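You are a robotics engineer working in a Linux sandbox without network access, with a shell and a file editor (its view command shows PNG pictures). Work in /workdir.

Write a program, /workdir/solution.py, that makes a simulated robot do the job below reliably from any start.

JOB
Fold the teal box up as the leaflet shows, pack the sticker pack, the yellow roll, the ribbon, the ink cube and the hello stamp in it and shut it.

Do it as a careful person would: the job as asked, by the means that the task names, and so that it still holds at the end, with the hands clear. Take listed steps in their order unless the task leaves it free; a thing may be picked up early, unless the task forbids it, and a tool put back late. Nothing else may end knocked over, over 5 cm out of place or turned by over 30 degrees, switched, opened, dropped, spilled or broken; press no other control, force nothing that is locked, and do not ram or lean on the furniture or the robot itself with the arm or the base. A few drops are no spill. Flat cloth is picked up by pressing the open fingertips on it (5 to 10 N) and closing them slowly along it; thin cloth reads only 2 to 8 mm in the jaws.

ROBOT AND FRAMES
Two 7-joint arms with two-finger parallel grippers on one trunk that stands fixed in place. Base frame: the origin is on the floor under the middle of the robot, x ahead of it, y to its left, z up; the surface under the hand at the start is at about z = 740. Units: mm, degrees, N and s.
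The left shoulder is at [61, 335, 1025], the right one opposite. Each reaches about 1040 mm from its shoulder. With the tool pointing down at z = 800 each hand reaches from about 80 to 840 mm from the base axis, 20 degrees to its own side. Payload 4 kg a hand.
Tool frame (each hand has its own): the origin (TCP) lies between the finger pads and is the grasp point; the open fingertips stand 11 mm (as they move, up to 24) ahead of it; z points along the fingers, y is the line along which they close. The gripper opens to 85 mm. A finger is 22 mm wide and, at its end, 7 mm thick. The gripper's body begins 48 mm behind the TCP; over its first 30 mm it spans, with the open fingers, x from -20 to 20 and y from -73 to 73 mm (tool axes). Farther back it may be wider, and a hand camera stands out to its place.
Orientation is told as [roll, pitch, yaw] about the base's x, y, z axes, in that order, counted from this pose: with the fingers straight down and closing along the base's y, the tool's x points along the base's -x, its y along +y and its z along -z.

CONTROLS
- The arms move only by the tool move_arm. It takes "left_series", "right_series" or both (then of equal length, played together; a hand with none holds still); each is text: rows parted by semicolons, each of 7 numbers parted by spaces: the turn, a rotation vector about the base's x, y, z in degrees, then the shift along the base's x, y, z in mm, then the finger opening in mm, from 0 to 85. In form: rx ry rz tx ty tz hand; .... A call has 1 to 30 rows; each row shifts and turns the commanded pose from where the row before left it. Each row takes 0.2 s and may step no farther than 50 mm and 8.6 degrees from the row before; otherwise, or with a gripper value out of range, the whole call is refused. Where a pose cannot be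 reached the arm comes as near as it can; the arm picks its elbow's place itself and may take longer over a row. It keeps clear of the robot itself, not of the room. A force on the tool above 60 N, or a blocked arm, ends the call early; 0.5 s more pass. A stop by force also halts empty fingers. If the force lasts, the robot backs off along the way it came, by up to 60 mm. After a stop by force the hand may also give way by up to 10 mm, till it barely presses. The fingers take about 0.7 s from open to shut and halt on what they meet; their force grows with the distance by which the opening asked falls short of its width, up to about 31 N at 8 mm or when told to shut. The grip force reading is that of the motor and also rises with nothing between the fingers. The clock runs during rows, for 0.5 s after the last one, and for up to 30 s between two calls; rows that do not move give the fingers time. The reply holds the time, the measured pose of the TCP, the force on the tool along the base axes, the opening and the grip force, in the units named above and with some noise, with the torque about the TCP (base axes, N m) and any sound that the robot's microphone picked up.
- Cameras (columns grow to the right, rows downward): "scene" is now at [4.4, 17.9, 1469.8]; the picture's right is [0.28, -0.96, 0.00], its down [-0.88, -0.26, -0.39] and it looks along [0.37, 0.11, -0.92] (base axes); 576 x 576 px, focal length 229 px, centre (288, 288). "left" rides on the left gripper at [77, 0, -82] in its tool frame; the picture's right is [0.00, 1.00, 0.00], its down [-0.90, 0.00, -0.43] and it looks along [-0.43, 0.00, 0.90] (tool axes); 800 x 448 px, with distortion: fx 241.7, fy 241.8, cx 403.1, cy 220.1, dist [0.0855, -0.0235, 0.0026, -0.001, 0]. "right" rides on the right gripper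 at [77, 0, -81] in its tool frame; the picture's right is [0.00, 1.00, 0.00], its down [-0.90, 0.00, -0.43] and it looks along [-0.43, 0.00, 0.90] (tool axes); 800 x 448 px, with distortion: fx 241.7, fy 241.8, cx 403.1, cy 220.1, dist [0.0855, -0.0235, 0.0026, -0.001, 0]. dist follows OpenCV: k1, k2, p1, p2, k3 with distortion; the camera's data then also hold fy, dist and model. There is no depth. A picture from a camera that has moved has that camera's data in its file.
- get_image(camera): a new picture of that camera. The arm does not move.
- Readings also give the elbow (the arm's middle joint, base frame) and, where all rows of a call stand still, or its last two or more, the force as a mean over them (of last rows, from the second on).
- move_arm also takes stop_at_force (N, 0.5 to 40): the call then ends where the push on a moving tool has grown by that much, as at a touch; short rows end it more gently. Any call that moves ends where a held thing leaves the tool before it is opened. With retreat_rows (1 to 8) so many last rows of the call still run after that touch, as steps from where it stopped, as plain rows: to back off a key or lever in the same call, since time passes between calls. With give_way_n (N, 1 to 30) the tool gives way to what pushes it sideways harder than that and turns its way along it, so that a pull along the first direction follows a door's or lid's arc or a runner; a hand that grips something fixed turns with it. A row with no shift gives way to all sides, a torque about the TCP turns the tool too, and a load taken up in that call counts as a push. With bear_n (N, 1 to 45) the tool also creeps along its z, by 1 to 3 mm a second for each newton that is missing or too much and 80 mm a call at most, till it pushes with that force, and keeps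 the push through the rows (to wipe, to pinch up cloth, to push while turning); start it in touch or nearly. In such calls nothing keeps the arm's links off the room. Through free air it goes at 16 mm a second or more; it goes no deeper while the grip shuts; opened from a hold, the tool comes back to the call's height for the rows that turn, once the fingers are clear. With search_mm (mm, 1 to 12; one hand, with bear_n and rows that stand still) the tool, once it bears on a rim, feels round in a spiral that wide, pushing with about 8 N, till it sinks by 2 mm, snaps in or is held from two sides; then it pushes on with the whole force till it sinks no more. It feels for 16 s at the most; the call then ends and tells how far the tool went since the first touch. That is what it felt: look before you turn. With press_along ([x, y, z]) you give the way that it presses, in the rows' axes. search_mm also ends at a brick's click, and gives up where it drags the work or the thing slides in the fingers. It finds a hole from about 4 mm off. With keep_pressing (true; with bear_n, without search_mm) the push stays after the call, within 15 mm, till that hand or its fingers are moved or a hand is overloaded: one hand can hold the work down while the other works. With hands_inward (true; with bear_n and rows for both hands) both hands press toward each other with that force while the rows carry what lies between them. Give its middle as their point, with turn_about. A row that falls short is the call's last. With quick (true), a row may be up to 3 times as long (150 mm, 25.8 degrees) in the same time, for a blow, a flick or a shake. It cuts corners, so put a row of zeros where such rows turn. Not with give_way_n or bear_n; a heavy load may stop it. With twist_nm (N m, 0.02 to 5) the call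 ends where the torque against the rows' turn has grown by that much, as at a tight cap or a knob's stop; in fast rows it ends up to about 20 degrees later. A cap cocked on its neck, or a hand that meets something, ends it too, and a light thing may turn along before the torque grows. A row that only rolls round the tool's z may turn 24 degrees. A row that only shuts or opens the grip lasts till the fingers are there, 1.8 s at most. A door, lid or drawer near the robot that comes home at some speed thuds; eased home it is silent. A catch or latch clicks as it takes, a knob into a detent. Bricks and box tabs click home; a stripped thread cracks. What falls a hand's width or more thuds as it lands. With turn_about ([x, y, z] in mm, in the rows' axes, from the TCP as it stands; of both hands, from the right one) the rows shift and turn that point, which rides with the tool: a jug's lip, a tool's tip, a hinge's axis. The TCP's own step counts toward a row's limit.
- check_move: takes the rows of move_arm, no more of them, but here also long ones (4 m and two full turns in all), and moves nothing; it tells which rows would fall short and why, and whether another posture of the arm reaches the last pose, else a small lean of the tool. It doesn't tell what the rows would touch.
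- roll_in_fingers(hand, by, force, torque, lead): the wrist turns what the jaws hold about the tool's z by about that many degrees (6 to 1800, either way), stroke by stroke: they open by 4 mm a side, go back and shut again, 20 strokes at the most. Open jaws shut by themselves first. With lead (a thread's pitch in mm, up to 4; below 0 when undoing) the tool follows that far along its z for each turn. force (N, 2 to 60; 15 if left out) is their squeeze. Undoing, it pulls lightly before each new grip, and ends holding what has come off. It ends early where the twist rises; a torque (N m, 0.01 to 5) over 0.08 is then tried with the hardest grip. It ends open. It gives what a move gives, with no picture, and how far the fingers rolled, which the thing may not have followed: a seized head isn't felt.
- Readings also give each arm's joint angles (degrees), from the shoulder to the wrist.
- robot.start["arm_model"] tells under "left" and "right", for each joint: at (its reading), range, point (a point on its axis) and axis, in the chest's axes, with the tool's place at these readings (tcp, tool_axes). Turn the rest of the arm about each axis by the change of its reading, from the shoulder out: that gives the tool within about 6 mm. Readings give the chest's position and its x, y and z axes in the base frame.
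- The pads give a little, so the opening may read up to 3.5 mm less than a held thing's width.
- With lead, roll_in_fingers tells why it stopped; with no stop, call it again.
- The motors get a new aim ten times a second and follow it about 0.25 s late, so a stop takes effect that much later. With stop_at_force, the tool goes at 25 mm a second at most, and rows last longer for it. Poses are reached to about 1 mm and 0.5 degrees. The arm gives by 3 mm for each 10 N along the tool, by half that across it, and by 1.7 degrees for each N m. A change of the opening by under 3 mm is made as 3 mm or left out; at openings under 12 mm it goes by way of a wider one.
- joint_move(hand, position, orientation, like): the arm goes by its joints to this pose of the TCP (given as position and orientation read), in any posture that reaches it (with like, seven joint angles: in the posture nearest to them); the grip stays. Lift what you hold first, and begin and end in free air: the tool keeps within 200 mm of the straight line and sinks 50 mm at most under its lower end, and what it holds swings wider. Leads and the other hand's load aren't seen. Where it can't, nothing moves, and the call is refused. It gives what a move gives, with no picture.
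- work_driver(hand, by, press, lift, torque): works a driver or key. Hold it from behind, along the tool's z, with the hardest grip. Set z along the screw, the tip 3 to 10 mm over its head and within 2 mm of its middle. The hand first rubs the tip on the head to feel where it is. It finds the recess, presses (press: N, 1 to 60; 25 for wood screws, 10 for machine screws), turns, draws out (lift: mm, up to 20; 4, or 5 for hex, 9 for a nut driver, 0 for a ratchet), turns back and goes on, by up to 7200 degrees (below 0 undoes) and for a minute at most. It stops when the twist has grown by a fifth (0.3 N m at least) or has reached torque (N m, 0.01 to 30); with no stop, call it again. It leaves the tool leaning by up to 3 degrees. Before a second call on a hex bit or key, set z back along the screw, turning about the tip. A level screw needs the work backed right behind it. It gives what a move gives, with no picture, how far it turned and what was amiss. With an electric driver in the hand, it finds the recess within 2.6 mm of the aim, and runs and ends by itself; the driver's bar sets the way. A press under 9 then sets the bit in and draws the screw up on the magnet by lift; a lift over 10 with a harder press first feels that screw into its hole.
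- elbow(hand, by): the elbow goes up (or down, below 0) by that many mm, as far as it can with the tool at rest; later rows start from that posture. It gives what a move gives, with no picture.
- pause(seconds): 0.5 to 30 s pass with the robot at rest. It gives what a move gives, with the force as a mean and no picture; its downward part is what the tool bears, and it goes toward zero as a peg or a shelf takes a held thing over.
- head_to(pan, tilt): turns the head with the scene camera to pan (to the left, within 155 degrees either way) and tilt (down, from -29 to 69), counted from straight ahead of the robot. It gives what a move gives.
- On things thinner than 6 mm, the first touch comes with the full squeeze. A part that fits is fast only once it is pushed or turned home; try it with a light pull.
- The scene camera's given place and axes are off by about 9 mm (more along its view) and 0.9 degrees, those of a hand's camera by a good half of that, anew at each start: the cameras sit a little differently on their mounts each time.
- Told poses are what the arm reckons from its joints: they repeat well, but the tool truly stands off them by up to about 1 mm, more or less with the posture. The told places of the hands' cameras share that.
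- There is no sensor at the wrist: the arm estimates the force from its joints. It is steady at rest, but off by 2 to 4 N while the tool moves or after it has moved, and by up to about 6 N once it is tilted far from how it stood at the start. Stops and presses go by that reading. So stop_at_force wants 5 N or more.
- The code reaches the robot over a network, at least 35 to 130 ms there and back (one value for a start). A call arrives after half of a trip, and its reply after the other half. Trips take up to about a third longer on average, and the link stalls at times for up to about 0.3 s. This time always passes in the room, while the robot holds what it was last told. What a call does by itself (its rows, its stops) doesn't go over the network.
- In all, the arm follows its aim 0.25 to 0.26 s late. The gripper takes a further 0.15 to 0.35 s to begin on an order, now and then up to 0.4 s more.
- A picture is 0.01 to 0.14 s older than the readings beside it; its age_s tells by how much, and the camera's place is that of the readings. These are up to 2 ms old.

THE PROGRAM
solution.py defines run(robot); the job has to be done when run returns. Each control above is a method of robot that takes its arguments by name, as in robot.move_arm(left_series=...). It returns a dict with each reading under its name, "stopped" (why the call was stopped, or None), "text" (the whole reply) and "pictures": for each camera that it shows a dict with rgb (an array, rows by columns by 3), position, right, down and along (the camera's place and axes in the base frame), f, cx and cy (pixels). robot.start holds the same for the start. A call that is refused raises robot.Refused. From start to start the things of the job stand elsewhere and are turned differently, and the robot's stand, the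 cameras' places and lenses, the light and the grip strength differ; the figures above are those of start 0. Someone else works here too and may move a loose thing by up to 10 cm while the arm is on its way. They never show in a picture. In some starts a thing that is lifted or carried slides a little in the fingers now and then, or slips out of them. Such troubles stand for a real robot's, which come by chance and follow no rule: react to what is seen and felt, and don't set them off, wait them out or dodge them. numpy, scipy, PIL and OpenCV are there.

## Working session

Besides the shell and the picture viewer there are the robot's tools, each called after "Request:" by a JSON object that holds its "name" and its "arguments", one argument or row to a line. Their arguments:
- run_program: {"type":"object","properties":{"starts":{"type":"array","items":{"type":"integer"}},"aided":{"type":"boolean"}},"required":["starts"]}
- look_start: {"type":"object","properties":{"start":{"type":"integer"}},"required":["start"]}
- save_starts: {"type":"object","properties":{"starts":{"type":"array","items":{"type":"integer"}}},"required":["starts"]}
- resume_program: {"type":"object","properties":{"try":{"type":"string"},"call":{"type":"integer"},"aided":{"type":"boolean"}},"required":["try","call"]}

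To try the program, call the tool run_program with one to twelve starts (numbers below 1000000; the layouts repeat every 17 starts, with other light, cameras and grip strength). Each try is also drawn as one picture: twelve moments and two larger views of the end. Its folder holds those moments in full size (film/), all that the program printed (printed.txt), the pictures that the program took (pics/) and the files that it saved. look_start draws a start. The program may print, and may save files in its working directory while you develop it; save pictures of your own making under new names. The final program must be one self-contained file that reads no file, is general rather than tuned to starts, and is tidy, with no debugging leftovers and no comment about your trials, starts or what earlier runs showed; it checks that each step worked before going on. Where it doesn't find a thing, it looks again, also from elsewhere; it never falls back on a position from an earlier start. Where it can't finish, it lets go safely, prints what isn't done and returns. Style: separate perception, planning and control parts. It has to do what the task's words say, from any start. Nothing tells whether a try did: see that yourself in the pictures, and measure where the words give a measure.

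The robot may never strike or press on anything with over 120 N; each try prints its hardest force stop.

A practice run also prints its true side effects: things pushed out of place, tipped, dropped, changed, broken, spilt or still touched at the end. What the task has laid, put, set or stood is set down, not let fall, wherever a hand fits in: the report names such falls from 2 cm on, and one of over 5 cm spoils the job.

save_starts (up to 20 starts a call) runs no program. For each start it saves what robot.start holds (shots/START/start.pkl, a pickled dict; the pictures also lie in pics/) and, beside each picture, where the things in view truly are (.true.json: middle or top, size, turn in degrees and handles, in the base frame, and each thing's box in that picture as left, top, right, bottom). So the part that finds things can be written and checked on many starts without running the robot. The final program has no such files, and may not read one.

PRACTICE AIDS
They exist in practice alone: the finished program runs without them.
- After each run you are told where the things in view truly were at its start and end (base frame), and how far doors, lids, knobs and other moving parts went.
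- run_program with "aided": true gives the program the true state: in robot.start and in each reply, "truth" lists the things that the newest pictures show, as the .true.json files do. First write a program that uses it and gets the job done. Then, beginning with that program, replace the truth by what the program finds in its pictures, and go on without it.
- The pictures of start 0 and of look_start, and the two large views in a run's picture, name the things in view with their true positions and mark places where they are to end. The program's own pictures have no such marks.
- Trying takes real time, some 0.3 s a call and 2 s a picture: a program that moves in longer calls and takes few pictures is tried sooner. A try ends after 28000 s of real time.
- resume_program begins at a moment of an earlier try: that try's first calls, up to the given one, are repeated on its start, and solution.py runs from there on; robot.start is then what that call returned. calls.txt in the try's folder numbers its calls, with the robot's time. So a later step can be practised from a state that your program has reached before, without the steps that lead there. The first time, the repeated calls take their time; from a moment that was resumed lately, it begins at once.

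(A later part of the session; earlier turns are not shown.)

View /workdir/pics/m.png

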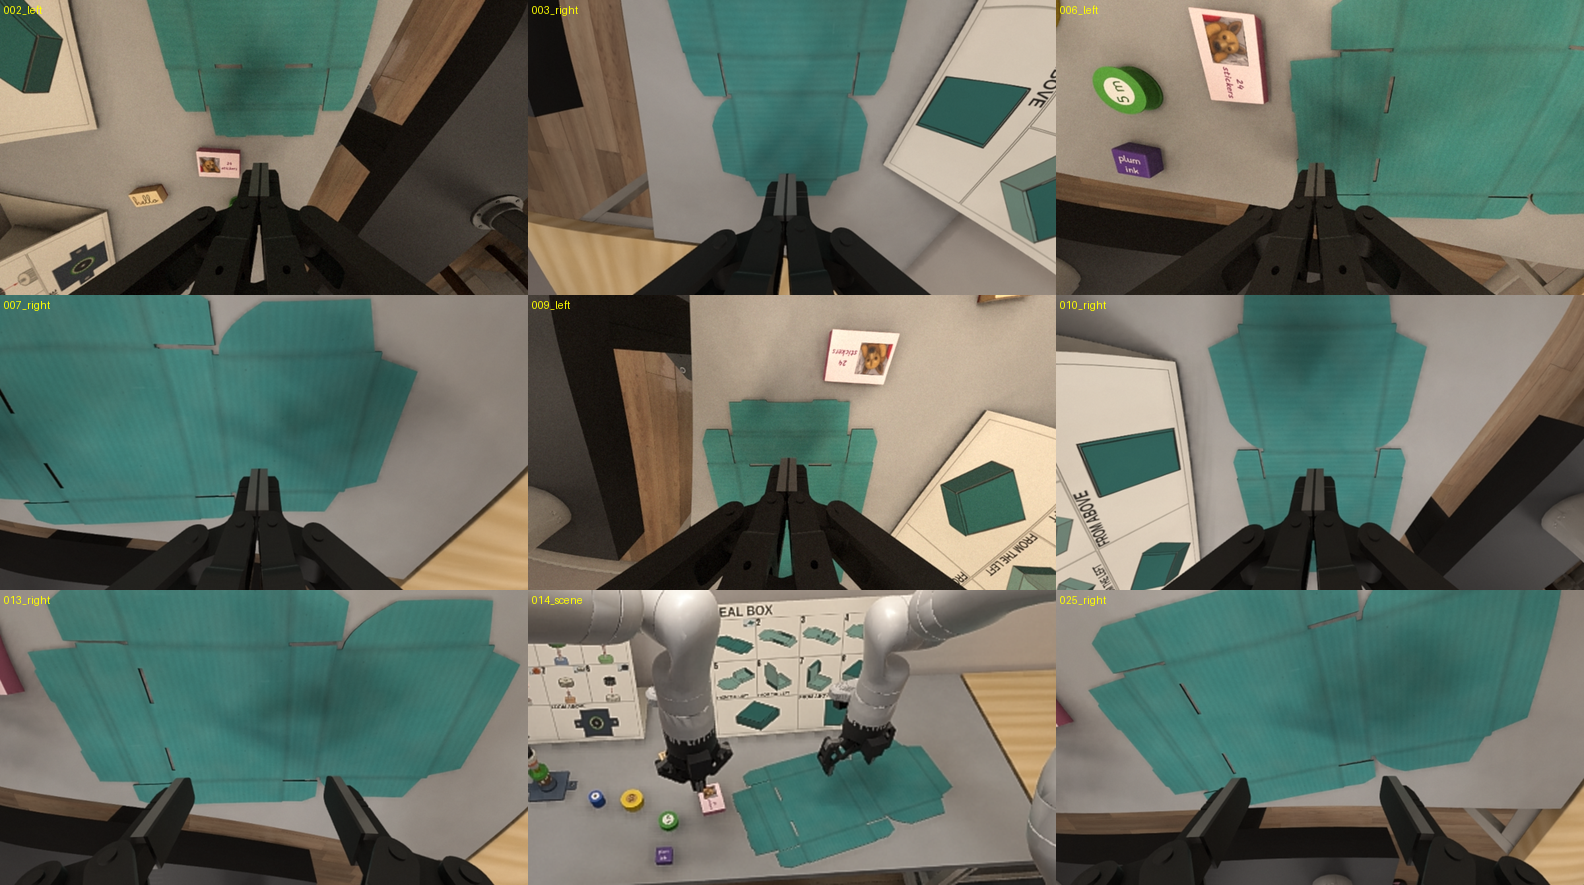

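```bash
cd /workdir; ls; ls dev runs | head -100; wc -l dev/*.py
```

```text
dev
last.sh
mont.py
pics
runs
shots
solution.py
start0
dev:
base0.py
base1.py
base2.py
e1.py
e10.py
e11.py
e12.py
e13.py
e14.py
e15.py
e16.py
e17.py
e2.py
e3.py
e4.py
e5.py
e6.py
e7.py
e8.py
e9.py
geo.py
job.py
steps.py
tools.py

runs:
002_start0
003_start14
004_start14
005_start14
006_start14
007_start14
008_start14
009_start14
010_start14
011_start14
012_start14
013_start14
014_start14
015_start14
016_start14
017_start14
018_start14
019_start14
020_start14
021_start14
022_start14
023_start14
024_start14
025_start14
026_start14
027_start14
028_start14
029_start14
030_start14
031_start14
032_start14
033_start14
034_start14
035_start14
036_start14
037_start14
038_start14
039_start14
040_start14
041_start14
042_start10
042_start11
042_start3
042_start4
042_start6
042_start8
   21 dev/base0.py
   88 dev/base1.py
  133 dev/base2.py
   27 dev/e1.py
   19 dev/e10.py
    5 dev/e11.py
   17 dev/e12.py
   24 dev/e13.py
    6 dev/e14.py
   24 dev/e15.py
   16 dev/e16.py
   22 dev/e17.py
   20 dev/e2.py
   19 dev/e3.py
   23 dev/e4.py
   26 dev/e5.py
   19 dev/e6.py
   28 dev/e7.py
   13 dev/e8.py
   10 dev/e9.py
   97 dev/geo.py
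  119 dev/job.py
  140 dev/steps.py
   23 dev/tools.py
  939 total
```

```bash
cd /workdir; cat dev/base2.py; cat dev/steps.py
```

```text
import numpy as np, cv2, math, time, re
np.set_printoptions(suppress=True)
from scipy.spatial.transform import Rotation as Rot
R0 = np.diag([-1.0, 1.0, -1.0])
LH, RH = 'left', 'right'
def V(*a): return np.array(a, float)
def sind(a): return math.sin(math.radians(a))
def cosd(a): return math.cos(math.radians(a))
def rz(deg): return Rot.from_rotvec([0, 0, deg], degrees=True).as_matrix()
def pose_of(r, h):
    return np.array(r[h+'_position'], float), Rot.from_euler('xyz', r[h+'_orientation'], degrees=True).as_matrix() @ R0
def tip_ahead(w):
    y = 37.0-(85-w)/2
    return math.sqrt(57.5**2-y*y)-33
def axes(o):
    """o = (yaw, lean toward +u, lean toward +v)"""
    return Rot.from_rotvec([-o[2], o[1], 0], degrees=True).as_matrix() @ rz(o[0]) @ R0
def attitude(R, h):
    z = -R[:, 2]; a = math.degrees(math.acos(np.clip(z[2], -1, 1))); n = max(math.hypot(z[0], z[1]), 1e-9)
    lu, lv = a*z[0]/n, a*z[1]/n
    M = axes((0, lu, lv)).T @ R
    yaw = -math.degrees(math.atan2(M[1, 0], M[0, 0])); lo = -50 if h == LH else -310
    return V((yaw-lo) % 360+lo, lu, lv)
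def corners(w):
    t = tip_ahead(w)
    return np.array([(x, y, t) for x in (-11, 11) for y in (-w/2-7, w/2+7)])
def tip(p, o, w=0):
    """pose with the middle of the fingertips over p and their lowest corner at p's height"""
    R = axes(o); q = V(*p)-R @ V(0, 0, tip_ahead(w))
    q[2] = p[2]-(corners(w) @ R.T)[:, 2].min()
    return q, o, w
def edge(p, o, toward, w=0):
    """pose with the fingertip edge that leads toward a direction at p"""
    R = axes(o); f = V(0, w/2+7, tip_ahead(w))
    if R[:, 1] @ V(*toward) < 0: f[1] *= -1
    return V(*p)-R @ f, o, w
def pad(p, o, toward, w):
    """pose with the lower edge of the pad that faces toward a direction at p"""
    R = axes(o); f = V(0, w/2, tip_ahead(w))
    if R[:, 1] @ V(*toward) > 0: f[1] *= -1
    return V(*p)-R @ f, o, w
STILL = (None,)
T0 = time.time()
SKIP = ('stopped','left_','right_','chest','head','time','left j','right j')
class Ctl:
    def __init__(s, robot):
        s.robot = robot; s.last = robot.start
        s.w = {h: float(min(85, robot.start[h+'_width'])) for h in (LH, RH)}
        for h in s.w:
            if s.w[h] < 2: s.w[h] = 0
        s.cmd = {}
        for h in s.w: s.sync(h)
        s.truth = {}; s.calls = 0
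        s.o = V(0,0,0); s.yaw = 0; s.K = np.eye(3)
        s.note(robot.start)
    def note(s, r):
        for t in r.get('truth', []) or []: s.truth[t['name']] = t
    def frame(s, x=None, y=None, yaw=None):
        if x is None:
            t = s.truth['teal box']; x, y = t['centre'][:2]; yaw = t['yaw'] % 360-180
        s.o = V(x, y, 740); s.yaw = yaw; s.K = rz(yaw)
    def pose(s, h):
        p, R = pose_of(s.last, h)
        return s.K.T @ (p-s.o), s.K.T @ R
    def force(s, h): return s.K.T @ V(*s.last[h+'_ft_force'])
    def say(s, h, tag=''):
        p, R = s.pose(h)
        print(tag, '#%d t=%.1f'%(s.calls, s.last['time']), h[0], 'p', p.round(1), 'F', s.force(h).round(1), 'w', s.last[h+'_width'], 'lag', (s.at(h)-p).round(1))
    def sync(s, h):
        p, R = pose_of(s.last, h); s.cmd[h] = (p, attitude(R, h))
    def path(s, h, wps, step, dstep=7.5):
        p0, o0 = s.cmd[h]; out = []
        for wp in wps:
            p, o, w = (list(wp)+[None, None])[:3]
            p = p0 if p is None else s.o + s.K @ V(*p)
            o = o0 if o is None else V(o[0]+s.yaw, *(s.K[:2, :2] @ V(*o[1:])))
            if w is not None: s.w[h] = w
            n = int(max(1, math.ceil(np.linalg.norm(p-p0)/step), math.ceil(np.linalg.norm(o-o0)/dstep)))
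            out += [(p0+(p-p0)*k/n, o0+(o-o0)*k/n, s.w[h]) for k in range(1, n+1)]
            p0, o0 = p, o
        return out
    def move(s, left=(), right=(), step=45, **kw):
        paths = {h: s.path(h, w, step) for h, w in ((LH, left), (RH, right))}
        n = max(len(r) for r in paths.values())
        for h, P in paths.items():
            P += [P[-1] if P else (*s.cmd[h], s.w[h])]*(n-len(P))
        i = 0
        while i < n:
            args = {}
            for h, P in paths.items():
                Q = [s.cmd[h]]+P[i:i+30]
                args[h+'_series'] = ';'.join(' '.join('%.3f' % v for v in (*Rot.from_matrix(axes(b[1]) @ axes(a[1]).T).as_rotvec(degrees=True), *(b[0]-a[0]), b[2])) for a, b in zip(Q, Q[1:]))
                s.cmd[h] = Q[-1][:2]
            s.last = s.robot.move_arm(**args, **kw); s.note(s.last); s.calls += 1
            stop = s.last['stopped'] or ''
            extra = [l[:170] for l in s.last['text'].split('\n') if not l.startswith(SKIP)]
            if extra or stop: print('  !', s.calls, stop, extra)
            if 'out of reach' in s.last['text']: raise RuntimeError('short')
            if 'held thing left' in stop:
                row = int(re.search(r'row (\d+)', stop).group(1))
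                for h in paths: s.sync(h); s.say(h, 'after stop')
                i += row-1
                continue
            if stop:
                for h in paths: s.sync(h)
                break
            i += 30
        return s.last
    def at(s, h): return s.K.T @ (s.cmd[h][0]-s.o)
    def by(s, h, *d): return (s.at(h)+V(*d),)
    def go(s, h, *wps, tag='', **kw):
        r = s.move(**{h: list(wps)}, **kw)
        if tag: s.say(h, tag)
        return r
    def press(s, hands, force, first=14):
        h = hands[0]
        s.go(h, STILL, STILL); f0 = s.force(h)[2]
        s.go(h, s.by(h, 0, 0, -first), STILL, STILL, step=4)
        for _ in range(3):
            miss = force-(s.force(h)[2]-f0)
            if miss < 3: break
            s.go(h, s.by(h, 0, 0, -min(12, miss/2.0)), STILL, STILL, step=4)
        s.say(h, 'press')
    def look(s, *cams, tag=''):
        out = {}
        for cam in cams:
            r = s.robot.get_image(camera=cam); s.note(r); s.calls += 1
            for t in r.get('truth', []) or []:
                if 'now' in t and abs(t['now']) > 0.6: out[t['name'][9:]] = t['now']
                if t['name'] == 'teal box': out['box'] = '%d,%d,%d/%d/%d' % (*t['centre'], t['yaw'], t['tilt'])
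        sh = lambda k: k.replace('right ','N').replace('left ','F').replace(' ','').replace('frontear','fe').replace('backear','be').replace('lidwing','wing').replace('wall','')
        print('LOOK #%d %ds' % (s.calls, time.time()-T0), tag, ' '.join('%s=%s' % (sh(k), v) for k, v in sorted(out.items())))
        return r
def other(h): return LH if h == RH else RH
def hover(P, z): return (V(P[0][0], P[0][1], z), *P[1:])
def holder(h, u, v, yaw=None, lean=30):
    return tip((u,v,4), (-90 if yaw is None else yaw,0,-lean) if h == RH else (90 if yaw is None else yaw,0,lean))
def hold(c, h, P, force=36):
    c.go(h, hover(P,45), P)
    c.press((h,), force)
def unhold(c, h, z=110):
    c.go(h, (V(*c.at(h)[:2], 35),), step=8)
    c.go(h, (V(*c.at(h)[:2], z),))
class Fold:
    """a panel that lies flat: hinge point, outward direction, length; worked by hand h"""
    def __init__(s, h, hinge, out, length, yaw, along=(0,0,0), lean=0, lean0=0):
        s.h, s.hinge, s.out, s.len, s.yaw, s.along, s.lean, s.lean0 = h, V(*hinge, 0), V(*out, 0), length, yaw, V(*along), lean, lean0
    def at(s, d, z, lean=12, k=0):
        side = s.along/max(np.linalg.norm(s.along), 1e-9)
        l = lean*s.out+(s.lean0+(s.lean-s.lean0)*k)*side
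        o = (s.yaw, l[0], l[1])
        P = pad(s.hinge+s.out*d+s.along*k+V(0,0,z), o, -s.out, 60)
        P[0][2] += 11*abs(sind(s.lean0+(s.lean-s.lean0)*k))
        return P
    def arc(s, a):
        r = s.len-8
        return s.at(r*cosd(a)+2*sind(a), 1.5+r*sind(a)-2*cosd(a), k=min(1, max(0, (a-60)/50)))
def settle(c, h, *wps):
    c.go(h, *wps, STILL, STILL)
    print('settle', h, (c.at(h)-c.pose(h)[0]).round(1))
    c.cmd[h] = (pose_of(c.last, h)[0], c.cmd[h][1])
def crack(c, f, push=16):
    h, n, g = f.h, f.len, other(f.h)
    settle(c, h, f.at(n+6, 12, 6))
    c.go(h, f.at(n+6, -2, 6), f.at(n-4, -2, 6), step=4)
    c.move(**{h: [f.at(n-push, -2, 6), STILL, STILL], g: [c.by(g, *(8*f.out))]}, step=3); c.say(h, 'push')
    def P(a, r, lead): return f.at(r*cosd(a)-lead*sind(a), 0.6+r*sind(a)+lead*cosd(a), 6)
    lead = 1.5-2.5*f.out[0]
    c.go(h, *[P(a, n-push, lead) for a in (0,4,8,12,16,20,24,28,32,36,40)], STILL, STILL, step=3, tag='lift')
    c.go(h, P(30, n-push+4, lead-2), P(22, n-push+5, lead/2-2), P(16, n-push+6, lead/2-3), P(16, n+4, 0), f.at(n+5, 2.5), step=4)
def lift60(c, f):
    h, n, g = f.h, f.len, other(f.h)
    c.go(h, f.at(n-8, 2.5), *[f.at(n*cosd(a)-8, max(2.8, n*sind(a)-7)) for a in (15,20,25,32,40,50,60)], step=5)
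    c.move(**{h: [STILL, STILL], g: [c.by(g, *(-8*f.out))]}); c.say(h, '60')
def swing(c, f, top, wait=15):
    h, n = f.h, f.len
    c.go(h, *[f.arc(a) for a in range(70, top, 8)], f.arc(top), *[STILL]*wait, tag='over')
    c.look(other(h), tag='held')
    c.go(h, *[f.arc(a) for a in range(top-12, 99, -12)], f.at(8, n-5, k=1), f.at(22, n-3, k=1), step=12)
    c.look(other(h), tag='rest')
def shift(c, h, x, y):
    p = c.at(h); o = c.cmd[h][1]; o = (o[0]-c.yaw, *(c.K[:2,:2].T @ o[1:]))
    c.frame(x, y, 0)
    c.go(h, (p, o), STILL, step=20)
    c.go(h, (None, None, 40), STILL)
def finger_points(w=0):
    t = tip_ahead(w)
    return np.array([(x, y*(w/2+7), t-d) for x in (-11, 11) for y in (-1, 1) for d in range(0, 38, 2)]
                    + [(x, y*(w/2+13.5), t-d) for x in (-7.5, 7.5) for y in (-1, 1) for d in range(6, 38, 2)])
class Ear:
    def __init__(s, h, su, sv, o, z=22):
        s.h, s.su, s.sv, s.o, s.z = h, su, sv, o, z
        s.hinge = V(88.5*su, 77.5 if sv > 0 else -79, 0); s.r = 40 if sv > 0 else 35
    def at(s, a, gap=0):
        d = V(-s.su*sind(a), s.sv*cosd(a), 0); n = V(-s.su*cosd(a), -s.sv*sind(a), 0)
        p, o, w = tip(s.hinge+s.r*d+V(0,0,s.z), s.o)
        P = p+finger_points() @ axes(o).T; P = P[P[:, 2] < 45]
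        return p-n*(((P-s.hinge) @ n).max()+1.5+gap), o, w
def fold_ear(c, e, top, wait=10):
    h = e.h
    S = e.at(-32, 6)
    c.go(h, hover(S, 90), S)
    c.go(h, *[e.at(a) for a in range(-20, top, 15)], e.at(top), *[STILL]*wait, tag='ear')
    c.look(other(h), tag='held')
    E = e.at(72, 4)
    c.go(h, *[e.at(a) for a in range(top-15, 75, -15)], E, hover(E, 90))
def chain(a, t, s, off=1.5):
    """(v, z) on the outer face of the inner wall, s from its hinge"""
    e = lambda x: V(cosd(x), sind(x))
    return V(81, 1.5)+45.5*e(a)+7*e(a+t)+s*e(a+2*t)+off*e(a+2*t-90)
def outer(v, z, lean, w=60, u=0): return pad(V(u, v, z), (180, 0, lean), (0, -1, 0), w)
def inner(v, z, lean, w, u=0): return pad(V(u, v, z), (180, 0, lean), (0, 1, 0), w)
def end_of(a, t, push, drop=0):
    e = chain(a, t, 41.5); d = e-V(81, 1.5); d /= np.linalg.norm(d)
    return e-push*d-V(0, drop)
def front_up(c, look=False):
    h, g = LH, RH
    f = Fold(h, (0,126.5), (0,1), 48.5, 180)
    crack(c, f)
    c.go(h, outer(168, 2.5, 12), *[outer(v, z, 12) for v, z in ((165,12), (159,24), (148,39), (135,51))], *[STILL]*2*look, step=5, tag='40')
    if look: c.look(g)
    c.go(h, *[outer(v, z, 12) for v, z in ((118,56), (102,57))], *[STILL]*2, step=8, tag='a')
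    if look: c.look(g)
    c.go(h, *[outer(v, z, 12) for v, z in ((86,55), (72,51))], *[STILL]*2, step=8, tag='b')
    if look: c.look(g)
    c.go(h, *[outer(v, z, 12) for v, z in ((62,46), (58,41))], *[STILL]*6, step=8, tag='c')
    if look: c.look(g)
    c.move(left=[outer(v, z, 12) for v, z in ((69,56), (86,62), (102,65), (119,64), (140,60))], right=[c.by(g, 0, -8, 0)], step=12)
    if look: c.look(g)
def chain3(a, b, c, s, off=1.5):
    e = lambda x: V(cosd(x), sind(x))
    return V(81, 1.5)+45.5*e(a)+7*e(a+b)+s*e(a+b+c)+off*e(a+b+c-90)
def roller(a, b, c, lean, w, s=24, gap=0):
    v, z = chain3(a, b, c, s, 1.5+gap+7*max(0, sind(180-lean-a-b-c)))
    return inner(v, z, lean, w)
def roll(c):
    h, g = LH, RH
    S = roller(40, 30, 2, 20, 48, gap=8)
    c.go(h, (V(*c.at(h)[:2], 125),), hover(S, 125), S)
    c.go(h, *[roller(*k) for k in ((58,38,8,20,48,20), (76,45,10,20,48,20), (90,56,12,20,48,23))], STILL, STILL, step=8, tag='up')
    c.look(g)
    c.go(h, *[roller(*k) for k in ((92,76,15,18,48,28), (90,92,18,12,45,32))], STILL, STILL, step=8, tag='over')
    c.look(g)
    for v, z in ((42, 26), (47, 18), (53, 11), (58, 7)):
        c.go(h, inner(v, z, 0, 83-v), STILL, STILL, step=5, tag='down%d' % z)
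    c.look(g)
    for w in (17, 10, 0):
        c.go(h, outer(83, 9, 0, w), *[STILL]*4, step=4, tag='w%d' % w)
    c.look(g)
    c.go(h, (None, None, 22), STILL, STILL, tip((0, 77.5, 60), (180,0,0), 22))
    settle(c, h, tip((0, 70, 60), (180,0,0)), STILL, STILL)
    c.go(h, tip((0, 70, 38), (180,0,0)), STILL, STILL, step=4, tag='click')
    c.go(h, tip((0, 70, 60), (180,0,0)))
    c.look(g)
def touch(p, n, o, w=0):
    """pose with the fingertips over p, touching the plane through p with the normal n"""
    R = axes(o); n = V(*n); q = V(*p)-R @ V(0, 0, tip_ahead(w))
    return q-n*(((q+finger_points(w) @ R.T)-V(*p)) @ n).min(), o, w
def tray_at(a, push, zc=22):
    n, t = V(0, cosd(a), sind(a)), V(0, -sind(a), cosd(a))
    return touch(V(0, -81, 1.5)+(163.5-push)*n+zc*t, n, (90, 0, 35-a/9))
def free(c, h, z=110):
    """lift a hand off and take its true place as the aim"""
    settle(c, h, (V(*c.at(h)[:2], max(z, c.at(h)[2])),))
def raise_tray(c):
    S = tray_at(0, -8)
    settle(c, LH, hover(S, 100), S)
    c.go(LH, tray_at(0, 7), *[tray_at(a, 7) for a in range(4, 30, 4)], STILL, STILL, step=6, tag='28')
    c.look(RH)
    c.go(LH, *[tray_at(a, 6) for a in range(34, 96, 6)], *[STILL]*20, tag='94')
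    c.look(RH)
    c.go(LH, *[tray_at(a, 4) for a in range(86, 55, -6)], tray_at(52, 0), tray_at(50, -25))
    c.look(RH)
```

```bash
cd /workdir; cat dev/job.py; cat dev/e7.py; cat dev/e16.py; cat dev/e17.py
```

```text
def back_ears(c):
    c.go(RH, (V(*c.at(RH)[:2], 110),))
    fold_ear(c, Ear(RH, 1, -1, (-270, 0, -15)), 168, 15)
    fold_ear(c, Ear(RH, -1, -1, (-270, 15, -15)), 168, 15)
def front_ears(c):
    H = holder(RH, 0, -45, -180)
    c.go(LH, (V(*c.at(LH)[:2], 60),), step=8)
    e = Ear(LH, 1, 1, (180,-10,20))
    c.move(left=[(V(*c.at(LH)[:2], 130),), hover(e.at(-32, 8), 130)], right=[hover(H, 110)])
    settle(c, LH)
    hold(c, RH, H, 30)
    c.look(RH); c.frame()
    fold_ear(c, e, 155, 15)
    fold_ear(c, Ear(LH, -1, 1, (180, 0, 15)), 155, 15)
def front_wall(c):
    c.go(LH, hover(outer(182, 60, 6), 100))
    c.look(RH); c.frame()
    front_up(c, True)
def move_over(c, x, y):
    G = tip((0, 77.5, 22), (180,0,0), 35)
    c.move(left=[hover(G, 85), STILL, STILL, G], right=[(V(*c.at(RH)[:2], 50),), (V(0,-90,120),)])
    c.move(left=[(None, None, 0), STILL, STILL], right=[(V(40,-150,150),)]); c.say(LH)
    shift(c, LH, x, y)
def back_wall(c):
    H = holder(RH, 0, -106, -180, 33)
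    c.move(left=[c.by(LH,0,0,60), hover(tray_at(0,-8), 100)], right=[hover(H, 100)])
    hold(c, RH, H, 34)
    c.look(RH); c.frame()
    raise_tray(c)
def near_wing(c):
    near = Fold(LH,(-81,-185),(-1,0),38,90,(0,1,0),15,10)
    H = holder(RH, 15, -258, -180)
    c.go(RH, (V(*c.at(RH)[:2], 45),), step=8)
    S = near.at(44, 12, 6)
    c.move(right=[hover(H, 50)], left=[(V(-130, 30, 190),), (V(-115,-110,150), S[1]), hover(S, 90)])
    hold(c, RH, H, 38)
    c.look(RH)
    crack(c, near, 17); c.look(RH); lift60(c, near)
    swing(c, near, 178, 25)
def far_wing(c):
    far = Fold(RH,(81,-235),(1,0),38,-270,(0,-5,0),15,8)
    H = tip((-20,-165,4),(0,-10,20))
    c.go(LH, (V(*c.at(LH)[:2], 100),))
    c.go(LH, hover(H, 100))
    hold(c, LH, H, 38)
    c.go(RH, (V(*c.at(RH)[:2], 45),), step=8)
    c.go(RH, (V(*c.at(RH)[:2], 100),), hover(far.at(44, 12, 6), 100))
    c.look(LH)
    crack(c, far, 17); lift60(c, far)
    swing(c, far, 170, 25)
def flap(c):
    f = Fold(RH,(30,-277),(0,-1),39,-180,(1,0,0),10,0)
    c.go(RH, (V(*c.at(RH)[:2], 100),), hover(f.at(45, 12, 6), 100))
    crack(c, f, 17); c.look(LH); lift60(c, f)
    swing(c, f, 174, 25)
    c.go(RH, (V(*c.at(RH)[:2], 100),))
def rim_at(a, down=0, lean=25):
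    """closed left fingertips on the front wall's top, the tray tilted by a"""
    v, z = V(-81, 1.5)+160*V(cosd(a), sind(a))+46.5*V(-sind(a), cosd(a))
    return tip((0, v-11*cosd(lean), z-down), (270, 0, lean))
def lower_tray(c):
    settle(c, LH, hover(rim_at(40, lean=0), 200), rim_at(44, lean=0))
    c.go(LH, *[rim_at(a, lean=25*(1-a/40)) for a in range(40, -1, -5)], rim_at(0, 4), STILL, STILL, step=8, tag='down')
def lid_at(b, a, r=133, gap=0):
    d = V(0, -cosd(b+a), sind(b+a)); n = V(0, -sind(b+a), -cosd(b+a))
    p = V(0, -81-45*cosd(b), 1.5+45*sind(b))+r*d+(1.5+gap)*n
    lean = -10*min(1, (180-b-a)/40)
    o = (-270, 0, lean); R = axes(o)
    if b+a < 90+lean:
        e = V(0, -81-45*cosd(b), 1.5+45*sind(b))+152*d
        p = e+V(0, -1.5-gap, -18)
    f = V(11, 0, tip_ahead(0))
    if R[1, 0] < 0: f[0] *= -1
    return p-R @ f, o, 0
def lid_point(b, a, r, out=1.5):
    d = V(0, -cosd(b+a), sind(b+a)); n = V(0, -sind(b+a), -cosd(b+a))
    return V(0, -81-45*cosd(b), 1.5+45*sind(b))+r*d+out*n
def pusher(b, a, r, lean, gap=0, w=85):
    """open right hand, the back of its front fingertip on the lid"""
    o = (-180, 0, -lean); R = axes(o); t = tip_ahead(w)
    n = V(0, -sind(b+a), -cosd(b+a)); p = lid_point(b, a, r, 1.5+gap)
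    s = np.sign(R[1, 1])
    F = np.array([(0, s*w/2, t), (0, s*(w/2+7), t), (0, s*(w/2+13.5), t-6)]) @ R.T
    q = p-F[1]
    return q-n*((q+F-p) @ n).min(), o, w
def flap_at(a, f, s=27, gap=0):
    e = lid_point(90, a, 151, 0); t = a+f
    p = e+s*V(0, sind(t), cosd(t))+(1.5+gap)*V(0, -cosd(t), sind(t))
    return tip(p+V(0, 11, 0), (270, 0, 0))
def braced(a, gap=0):
    """front fingertip on the lid, rear pad behind the back wall"""
    lean = 90-a+8
    P = pusher(90, a, 85, lean, gap)
    R = axes(P[1]); rear = P[0]+R @ V(0, -np.sign(R[1, 1])*42.5, tip_ahead(85))
    return pusher(90, a, 85+(-82.8-rear[1])/sind(a), lean, gap)
def shut(c):
    S = pusher(38, 0, 140, 38, gap=14)
    settle(c, RH, hover(S, 190), S)
    c.go(RH, *[pusher(b, 0, 142, 38) for b in range(38, 80, 6)], pusher(85, 0, 130, 39), pusher(90, 0, 115, 40), *[pusher(90, a, max(88, 115-1.2*a), 40) for a in range(5, 50, 5)], braced(52), STILL, STILL, step=12, tag='52')
    c.look(LH)
    c.go(LH, rim_at(0, -8), (rim_at(0, -8)[0]+V(0, 45, 0),), step=12)
    c.move(right=[braced(a) for a in range(55, 71, 3)], left=[tip((0, 135, 70), (270,0,0))], step=12)
    settle(c, LH)
    c.look(LH)
    c.go(LH, flap_at(70, 55, 30), *[flap_at(70, f, 29) for f in range(60, 116, 5)], STILL, STILL, step=6, tag='flap')
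    c.look(LH)
    for aa in ((72, 74, 76), (78, 80, 82)):
        c.move(right=[braced(a) for a in aa]+[STILL]*2, left=[(V(*flap_at(a, 185-a, 29)[0][:2], max(76, flap_at(a, 185-a, 29)[0][2])),) for a in aa]+[STILL]*2); c.say(LH); c.say(RH)
        c.look(LH)
    c.go(LH, c.by(LH, 0, 25, 5), c.by(LH, 0, 70, 60), step=8)
    c.look(LH)
    c.go(RH, *[braced(a) for a in (84, 86, 88, 90)], braced(90, -5), *[STILL]*10, step=3, tag='home')
    c.look(LH)
    c.go(RH, c.by(RH, 0, -4, 10), c.by(RH, 0, -8, 35), *[STILL]*10, step=4, tag='off')
    c.look(LH)
    c.go(RH, c.by(RH, 0, -30, 130), *[STILL]*10, step=20, tag='off')
    c.look(LH, RH)
    c.robot.pause(seconds=20)
    c.look(RH)
def run(robot):
    c = Ctl(robot); c.frame()
    near = Fold(LH, (-86,0), (-1,0), 45, 270, (0,30,0), 15)
    far = Fold(RH, (86,0), (1,0), 45, -270, (0,-30,0), 15)
    H = holder(RH, 0, -50)
    c.move(left=[hover(near.at(51,0,3), 150)], right=[hover(H, 200), hover(H, 100)])
    hold(c, RH, H)
    c.look(RH); c.frame()
    crack(c, near)
    swing(c, near, 172)
    G = tip((-86,20,15), (270,0,10), 45)
    c.go(LH, hover(near.at(30,42,k=1), 85), hover(G, 85), G)
    c.move(left=[(None, None, 0), STILL, STILL], right=[(V(*c.at(RH)[:2], 35),), (V(*c.at(RH)[:2], 110),)], step=25)
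    c.say(LH, 'pinch')
    c.move(right=[(V(0,-170,150), (-180,0,-15))])
    shift(c, LH, 410, -230)
    H = holder(LH, 0, 45)
    c.go(LH, c.by(LH,0,0,70))
    c.move(left=[(V(-40,140,150), (180,0,15), 0), hover(H, 100)], right=[(V(100,-100,150), (-270,0,0)), hover(far.at(51,0,3), 100)])
    hold(c, LH, H)
    c.look(LH); c.frame()
    crack(c, far)
    swing(c, far, 172)
    c.go(RH, hover(far.at(30,42,k=1), 90))
    c.frame()
    fold_ear(c, Ear(RH, 1, -1, (-270, 0, -15)), 145)
    fold_ear(c, Ear(RH, -1, -1, (-270, 15, -15)), 145)
    c.look(LH, RH, tag='ears')
def run(robot):
    c = Ctl(robot); c.frame(456, -171, 0); c.w[RH] = 60
    f = Fold(RH,(30,-277),(0,-1),39,-180,(1,0,0),10,0)
    c.go(RH, *[f.arc(a) for a in range(70, 104, 8)], STILL, STILL, tag='over')
    c.look(LH)
    c.go(RH, f.arc(90), f.arc(75), f.arc(60), f.at(36, 36), step=8)
    c.go(RH, (V(*c.at(RH)[:2], 100),))
    c.go(LH, c.by(LH, 0, 0, 55), step=8)
    c.go(LH, (V(*c.at(LH)[:2], 220),))
    c.look(LH)
    c.frame(458, -172, -1)
    c.move(left=[(V(0,-60,220), (135,0,0)), (V(0,0,220), (270,0,0))], right=[(V(0,-300,170), (-180,0,-38), 85)])
    lower_tray(c)
    c.look(RH); c.frame()
    c.go(LH, rim_at(0, 8), STILL, STILL, step=6, tag='hold')
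    shut(c)
import pickle
def run(robot):
    c = Ctl(robot); c.frame()
    t0 = time.time()
    log = []
    for yaw, z in ((90, 170), (180, 100), (270, 140)):
        c.move(left=[(V(0,150,z), (yaw,0,0), 0), STILL], right=[(V(0,-170,z), (-yaw,0,0), 0), STILL])
        c.look(LH); c.look(RH)
    x, y, yaw = c.o[0], c.o[1], c.yaw
    xt = 455 if x > 415 else 405 if x > 360 else 365
    P = tip((0,-50,3.5), (-180,0,0), 85)
    c.move(left=[(V(0,260,200), (180,0,0))], right=[hover(P, 120)])
    c.look(RH, 'scene')
    hold(c, RH, P, 14)
    p = c.at(RH)
    c.go(RH, c.by(RH, 0, -30, 0), step=12)
    c.frame(xt, y-40, 0)
    c.go(RH, (p, (-180,0,0)), STILL, STILL, step=12, tag='drag')
    c.go(RH, (V(*p[:2], 40),), step=8)
    c.go(RH, (V(*p[:2], 130),))
    c.look(RH)
    print('wanted', xt, y-40, 'real', time.time()-t0, time.ctime(t0))
```

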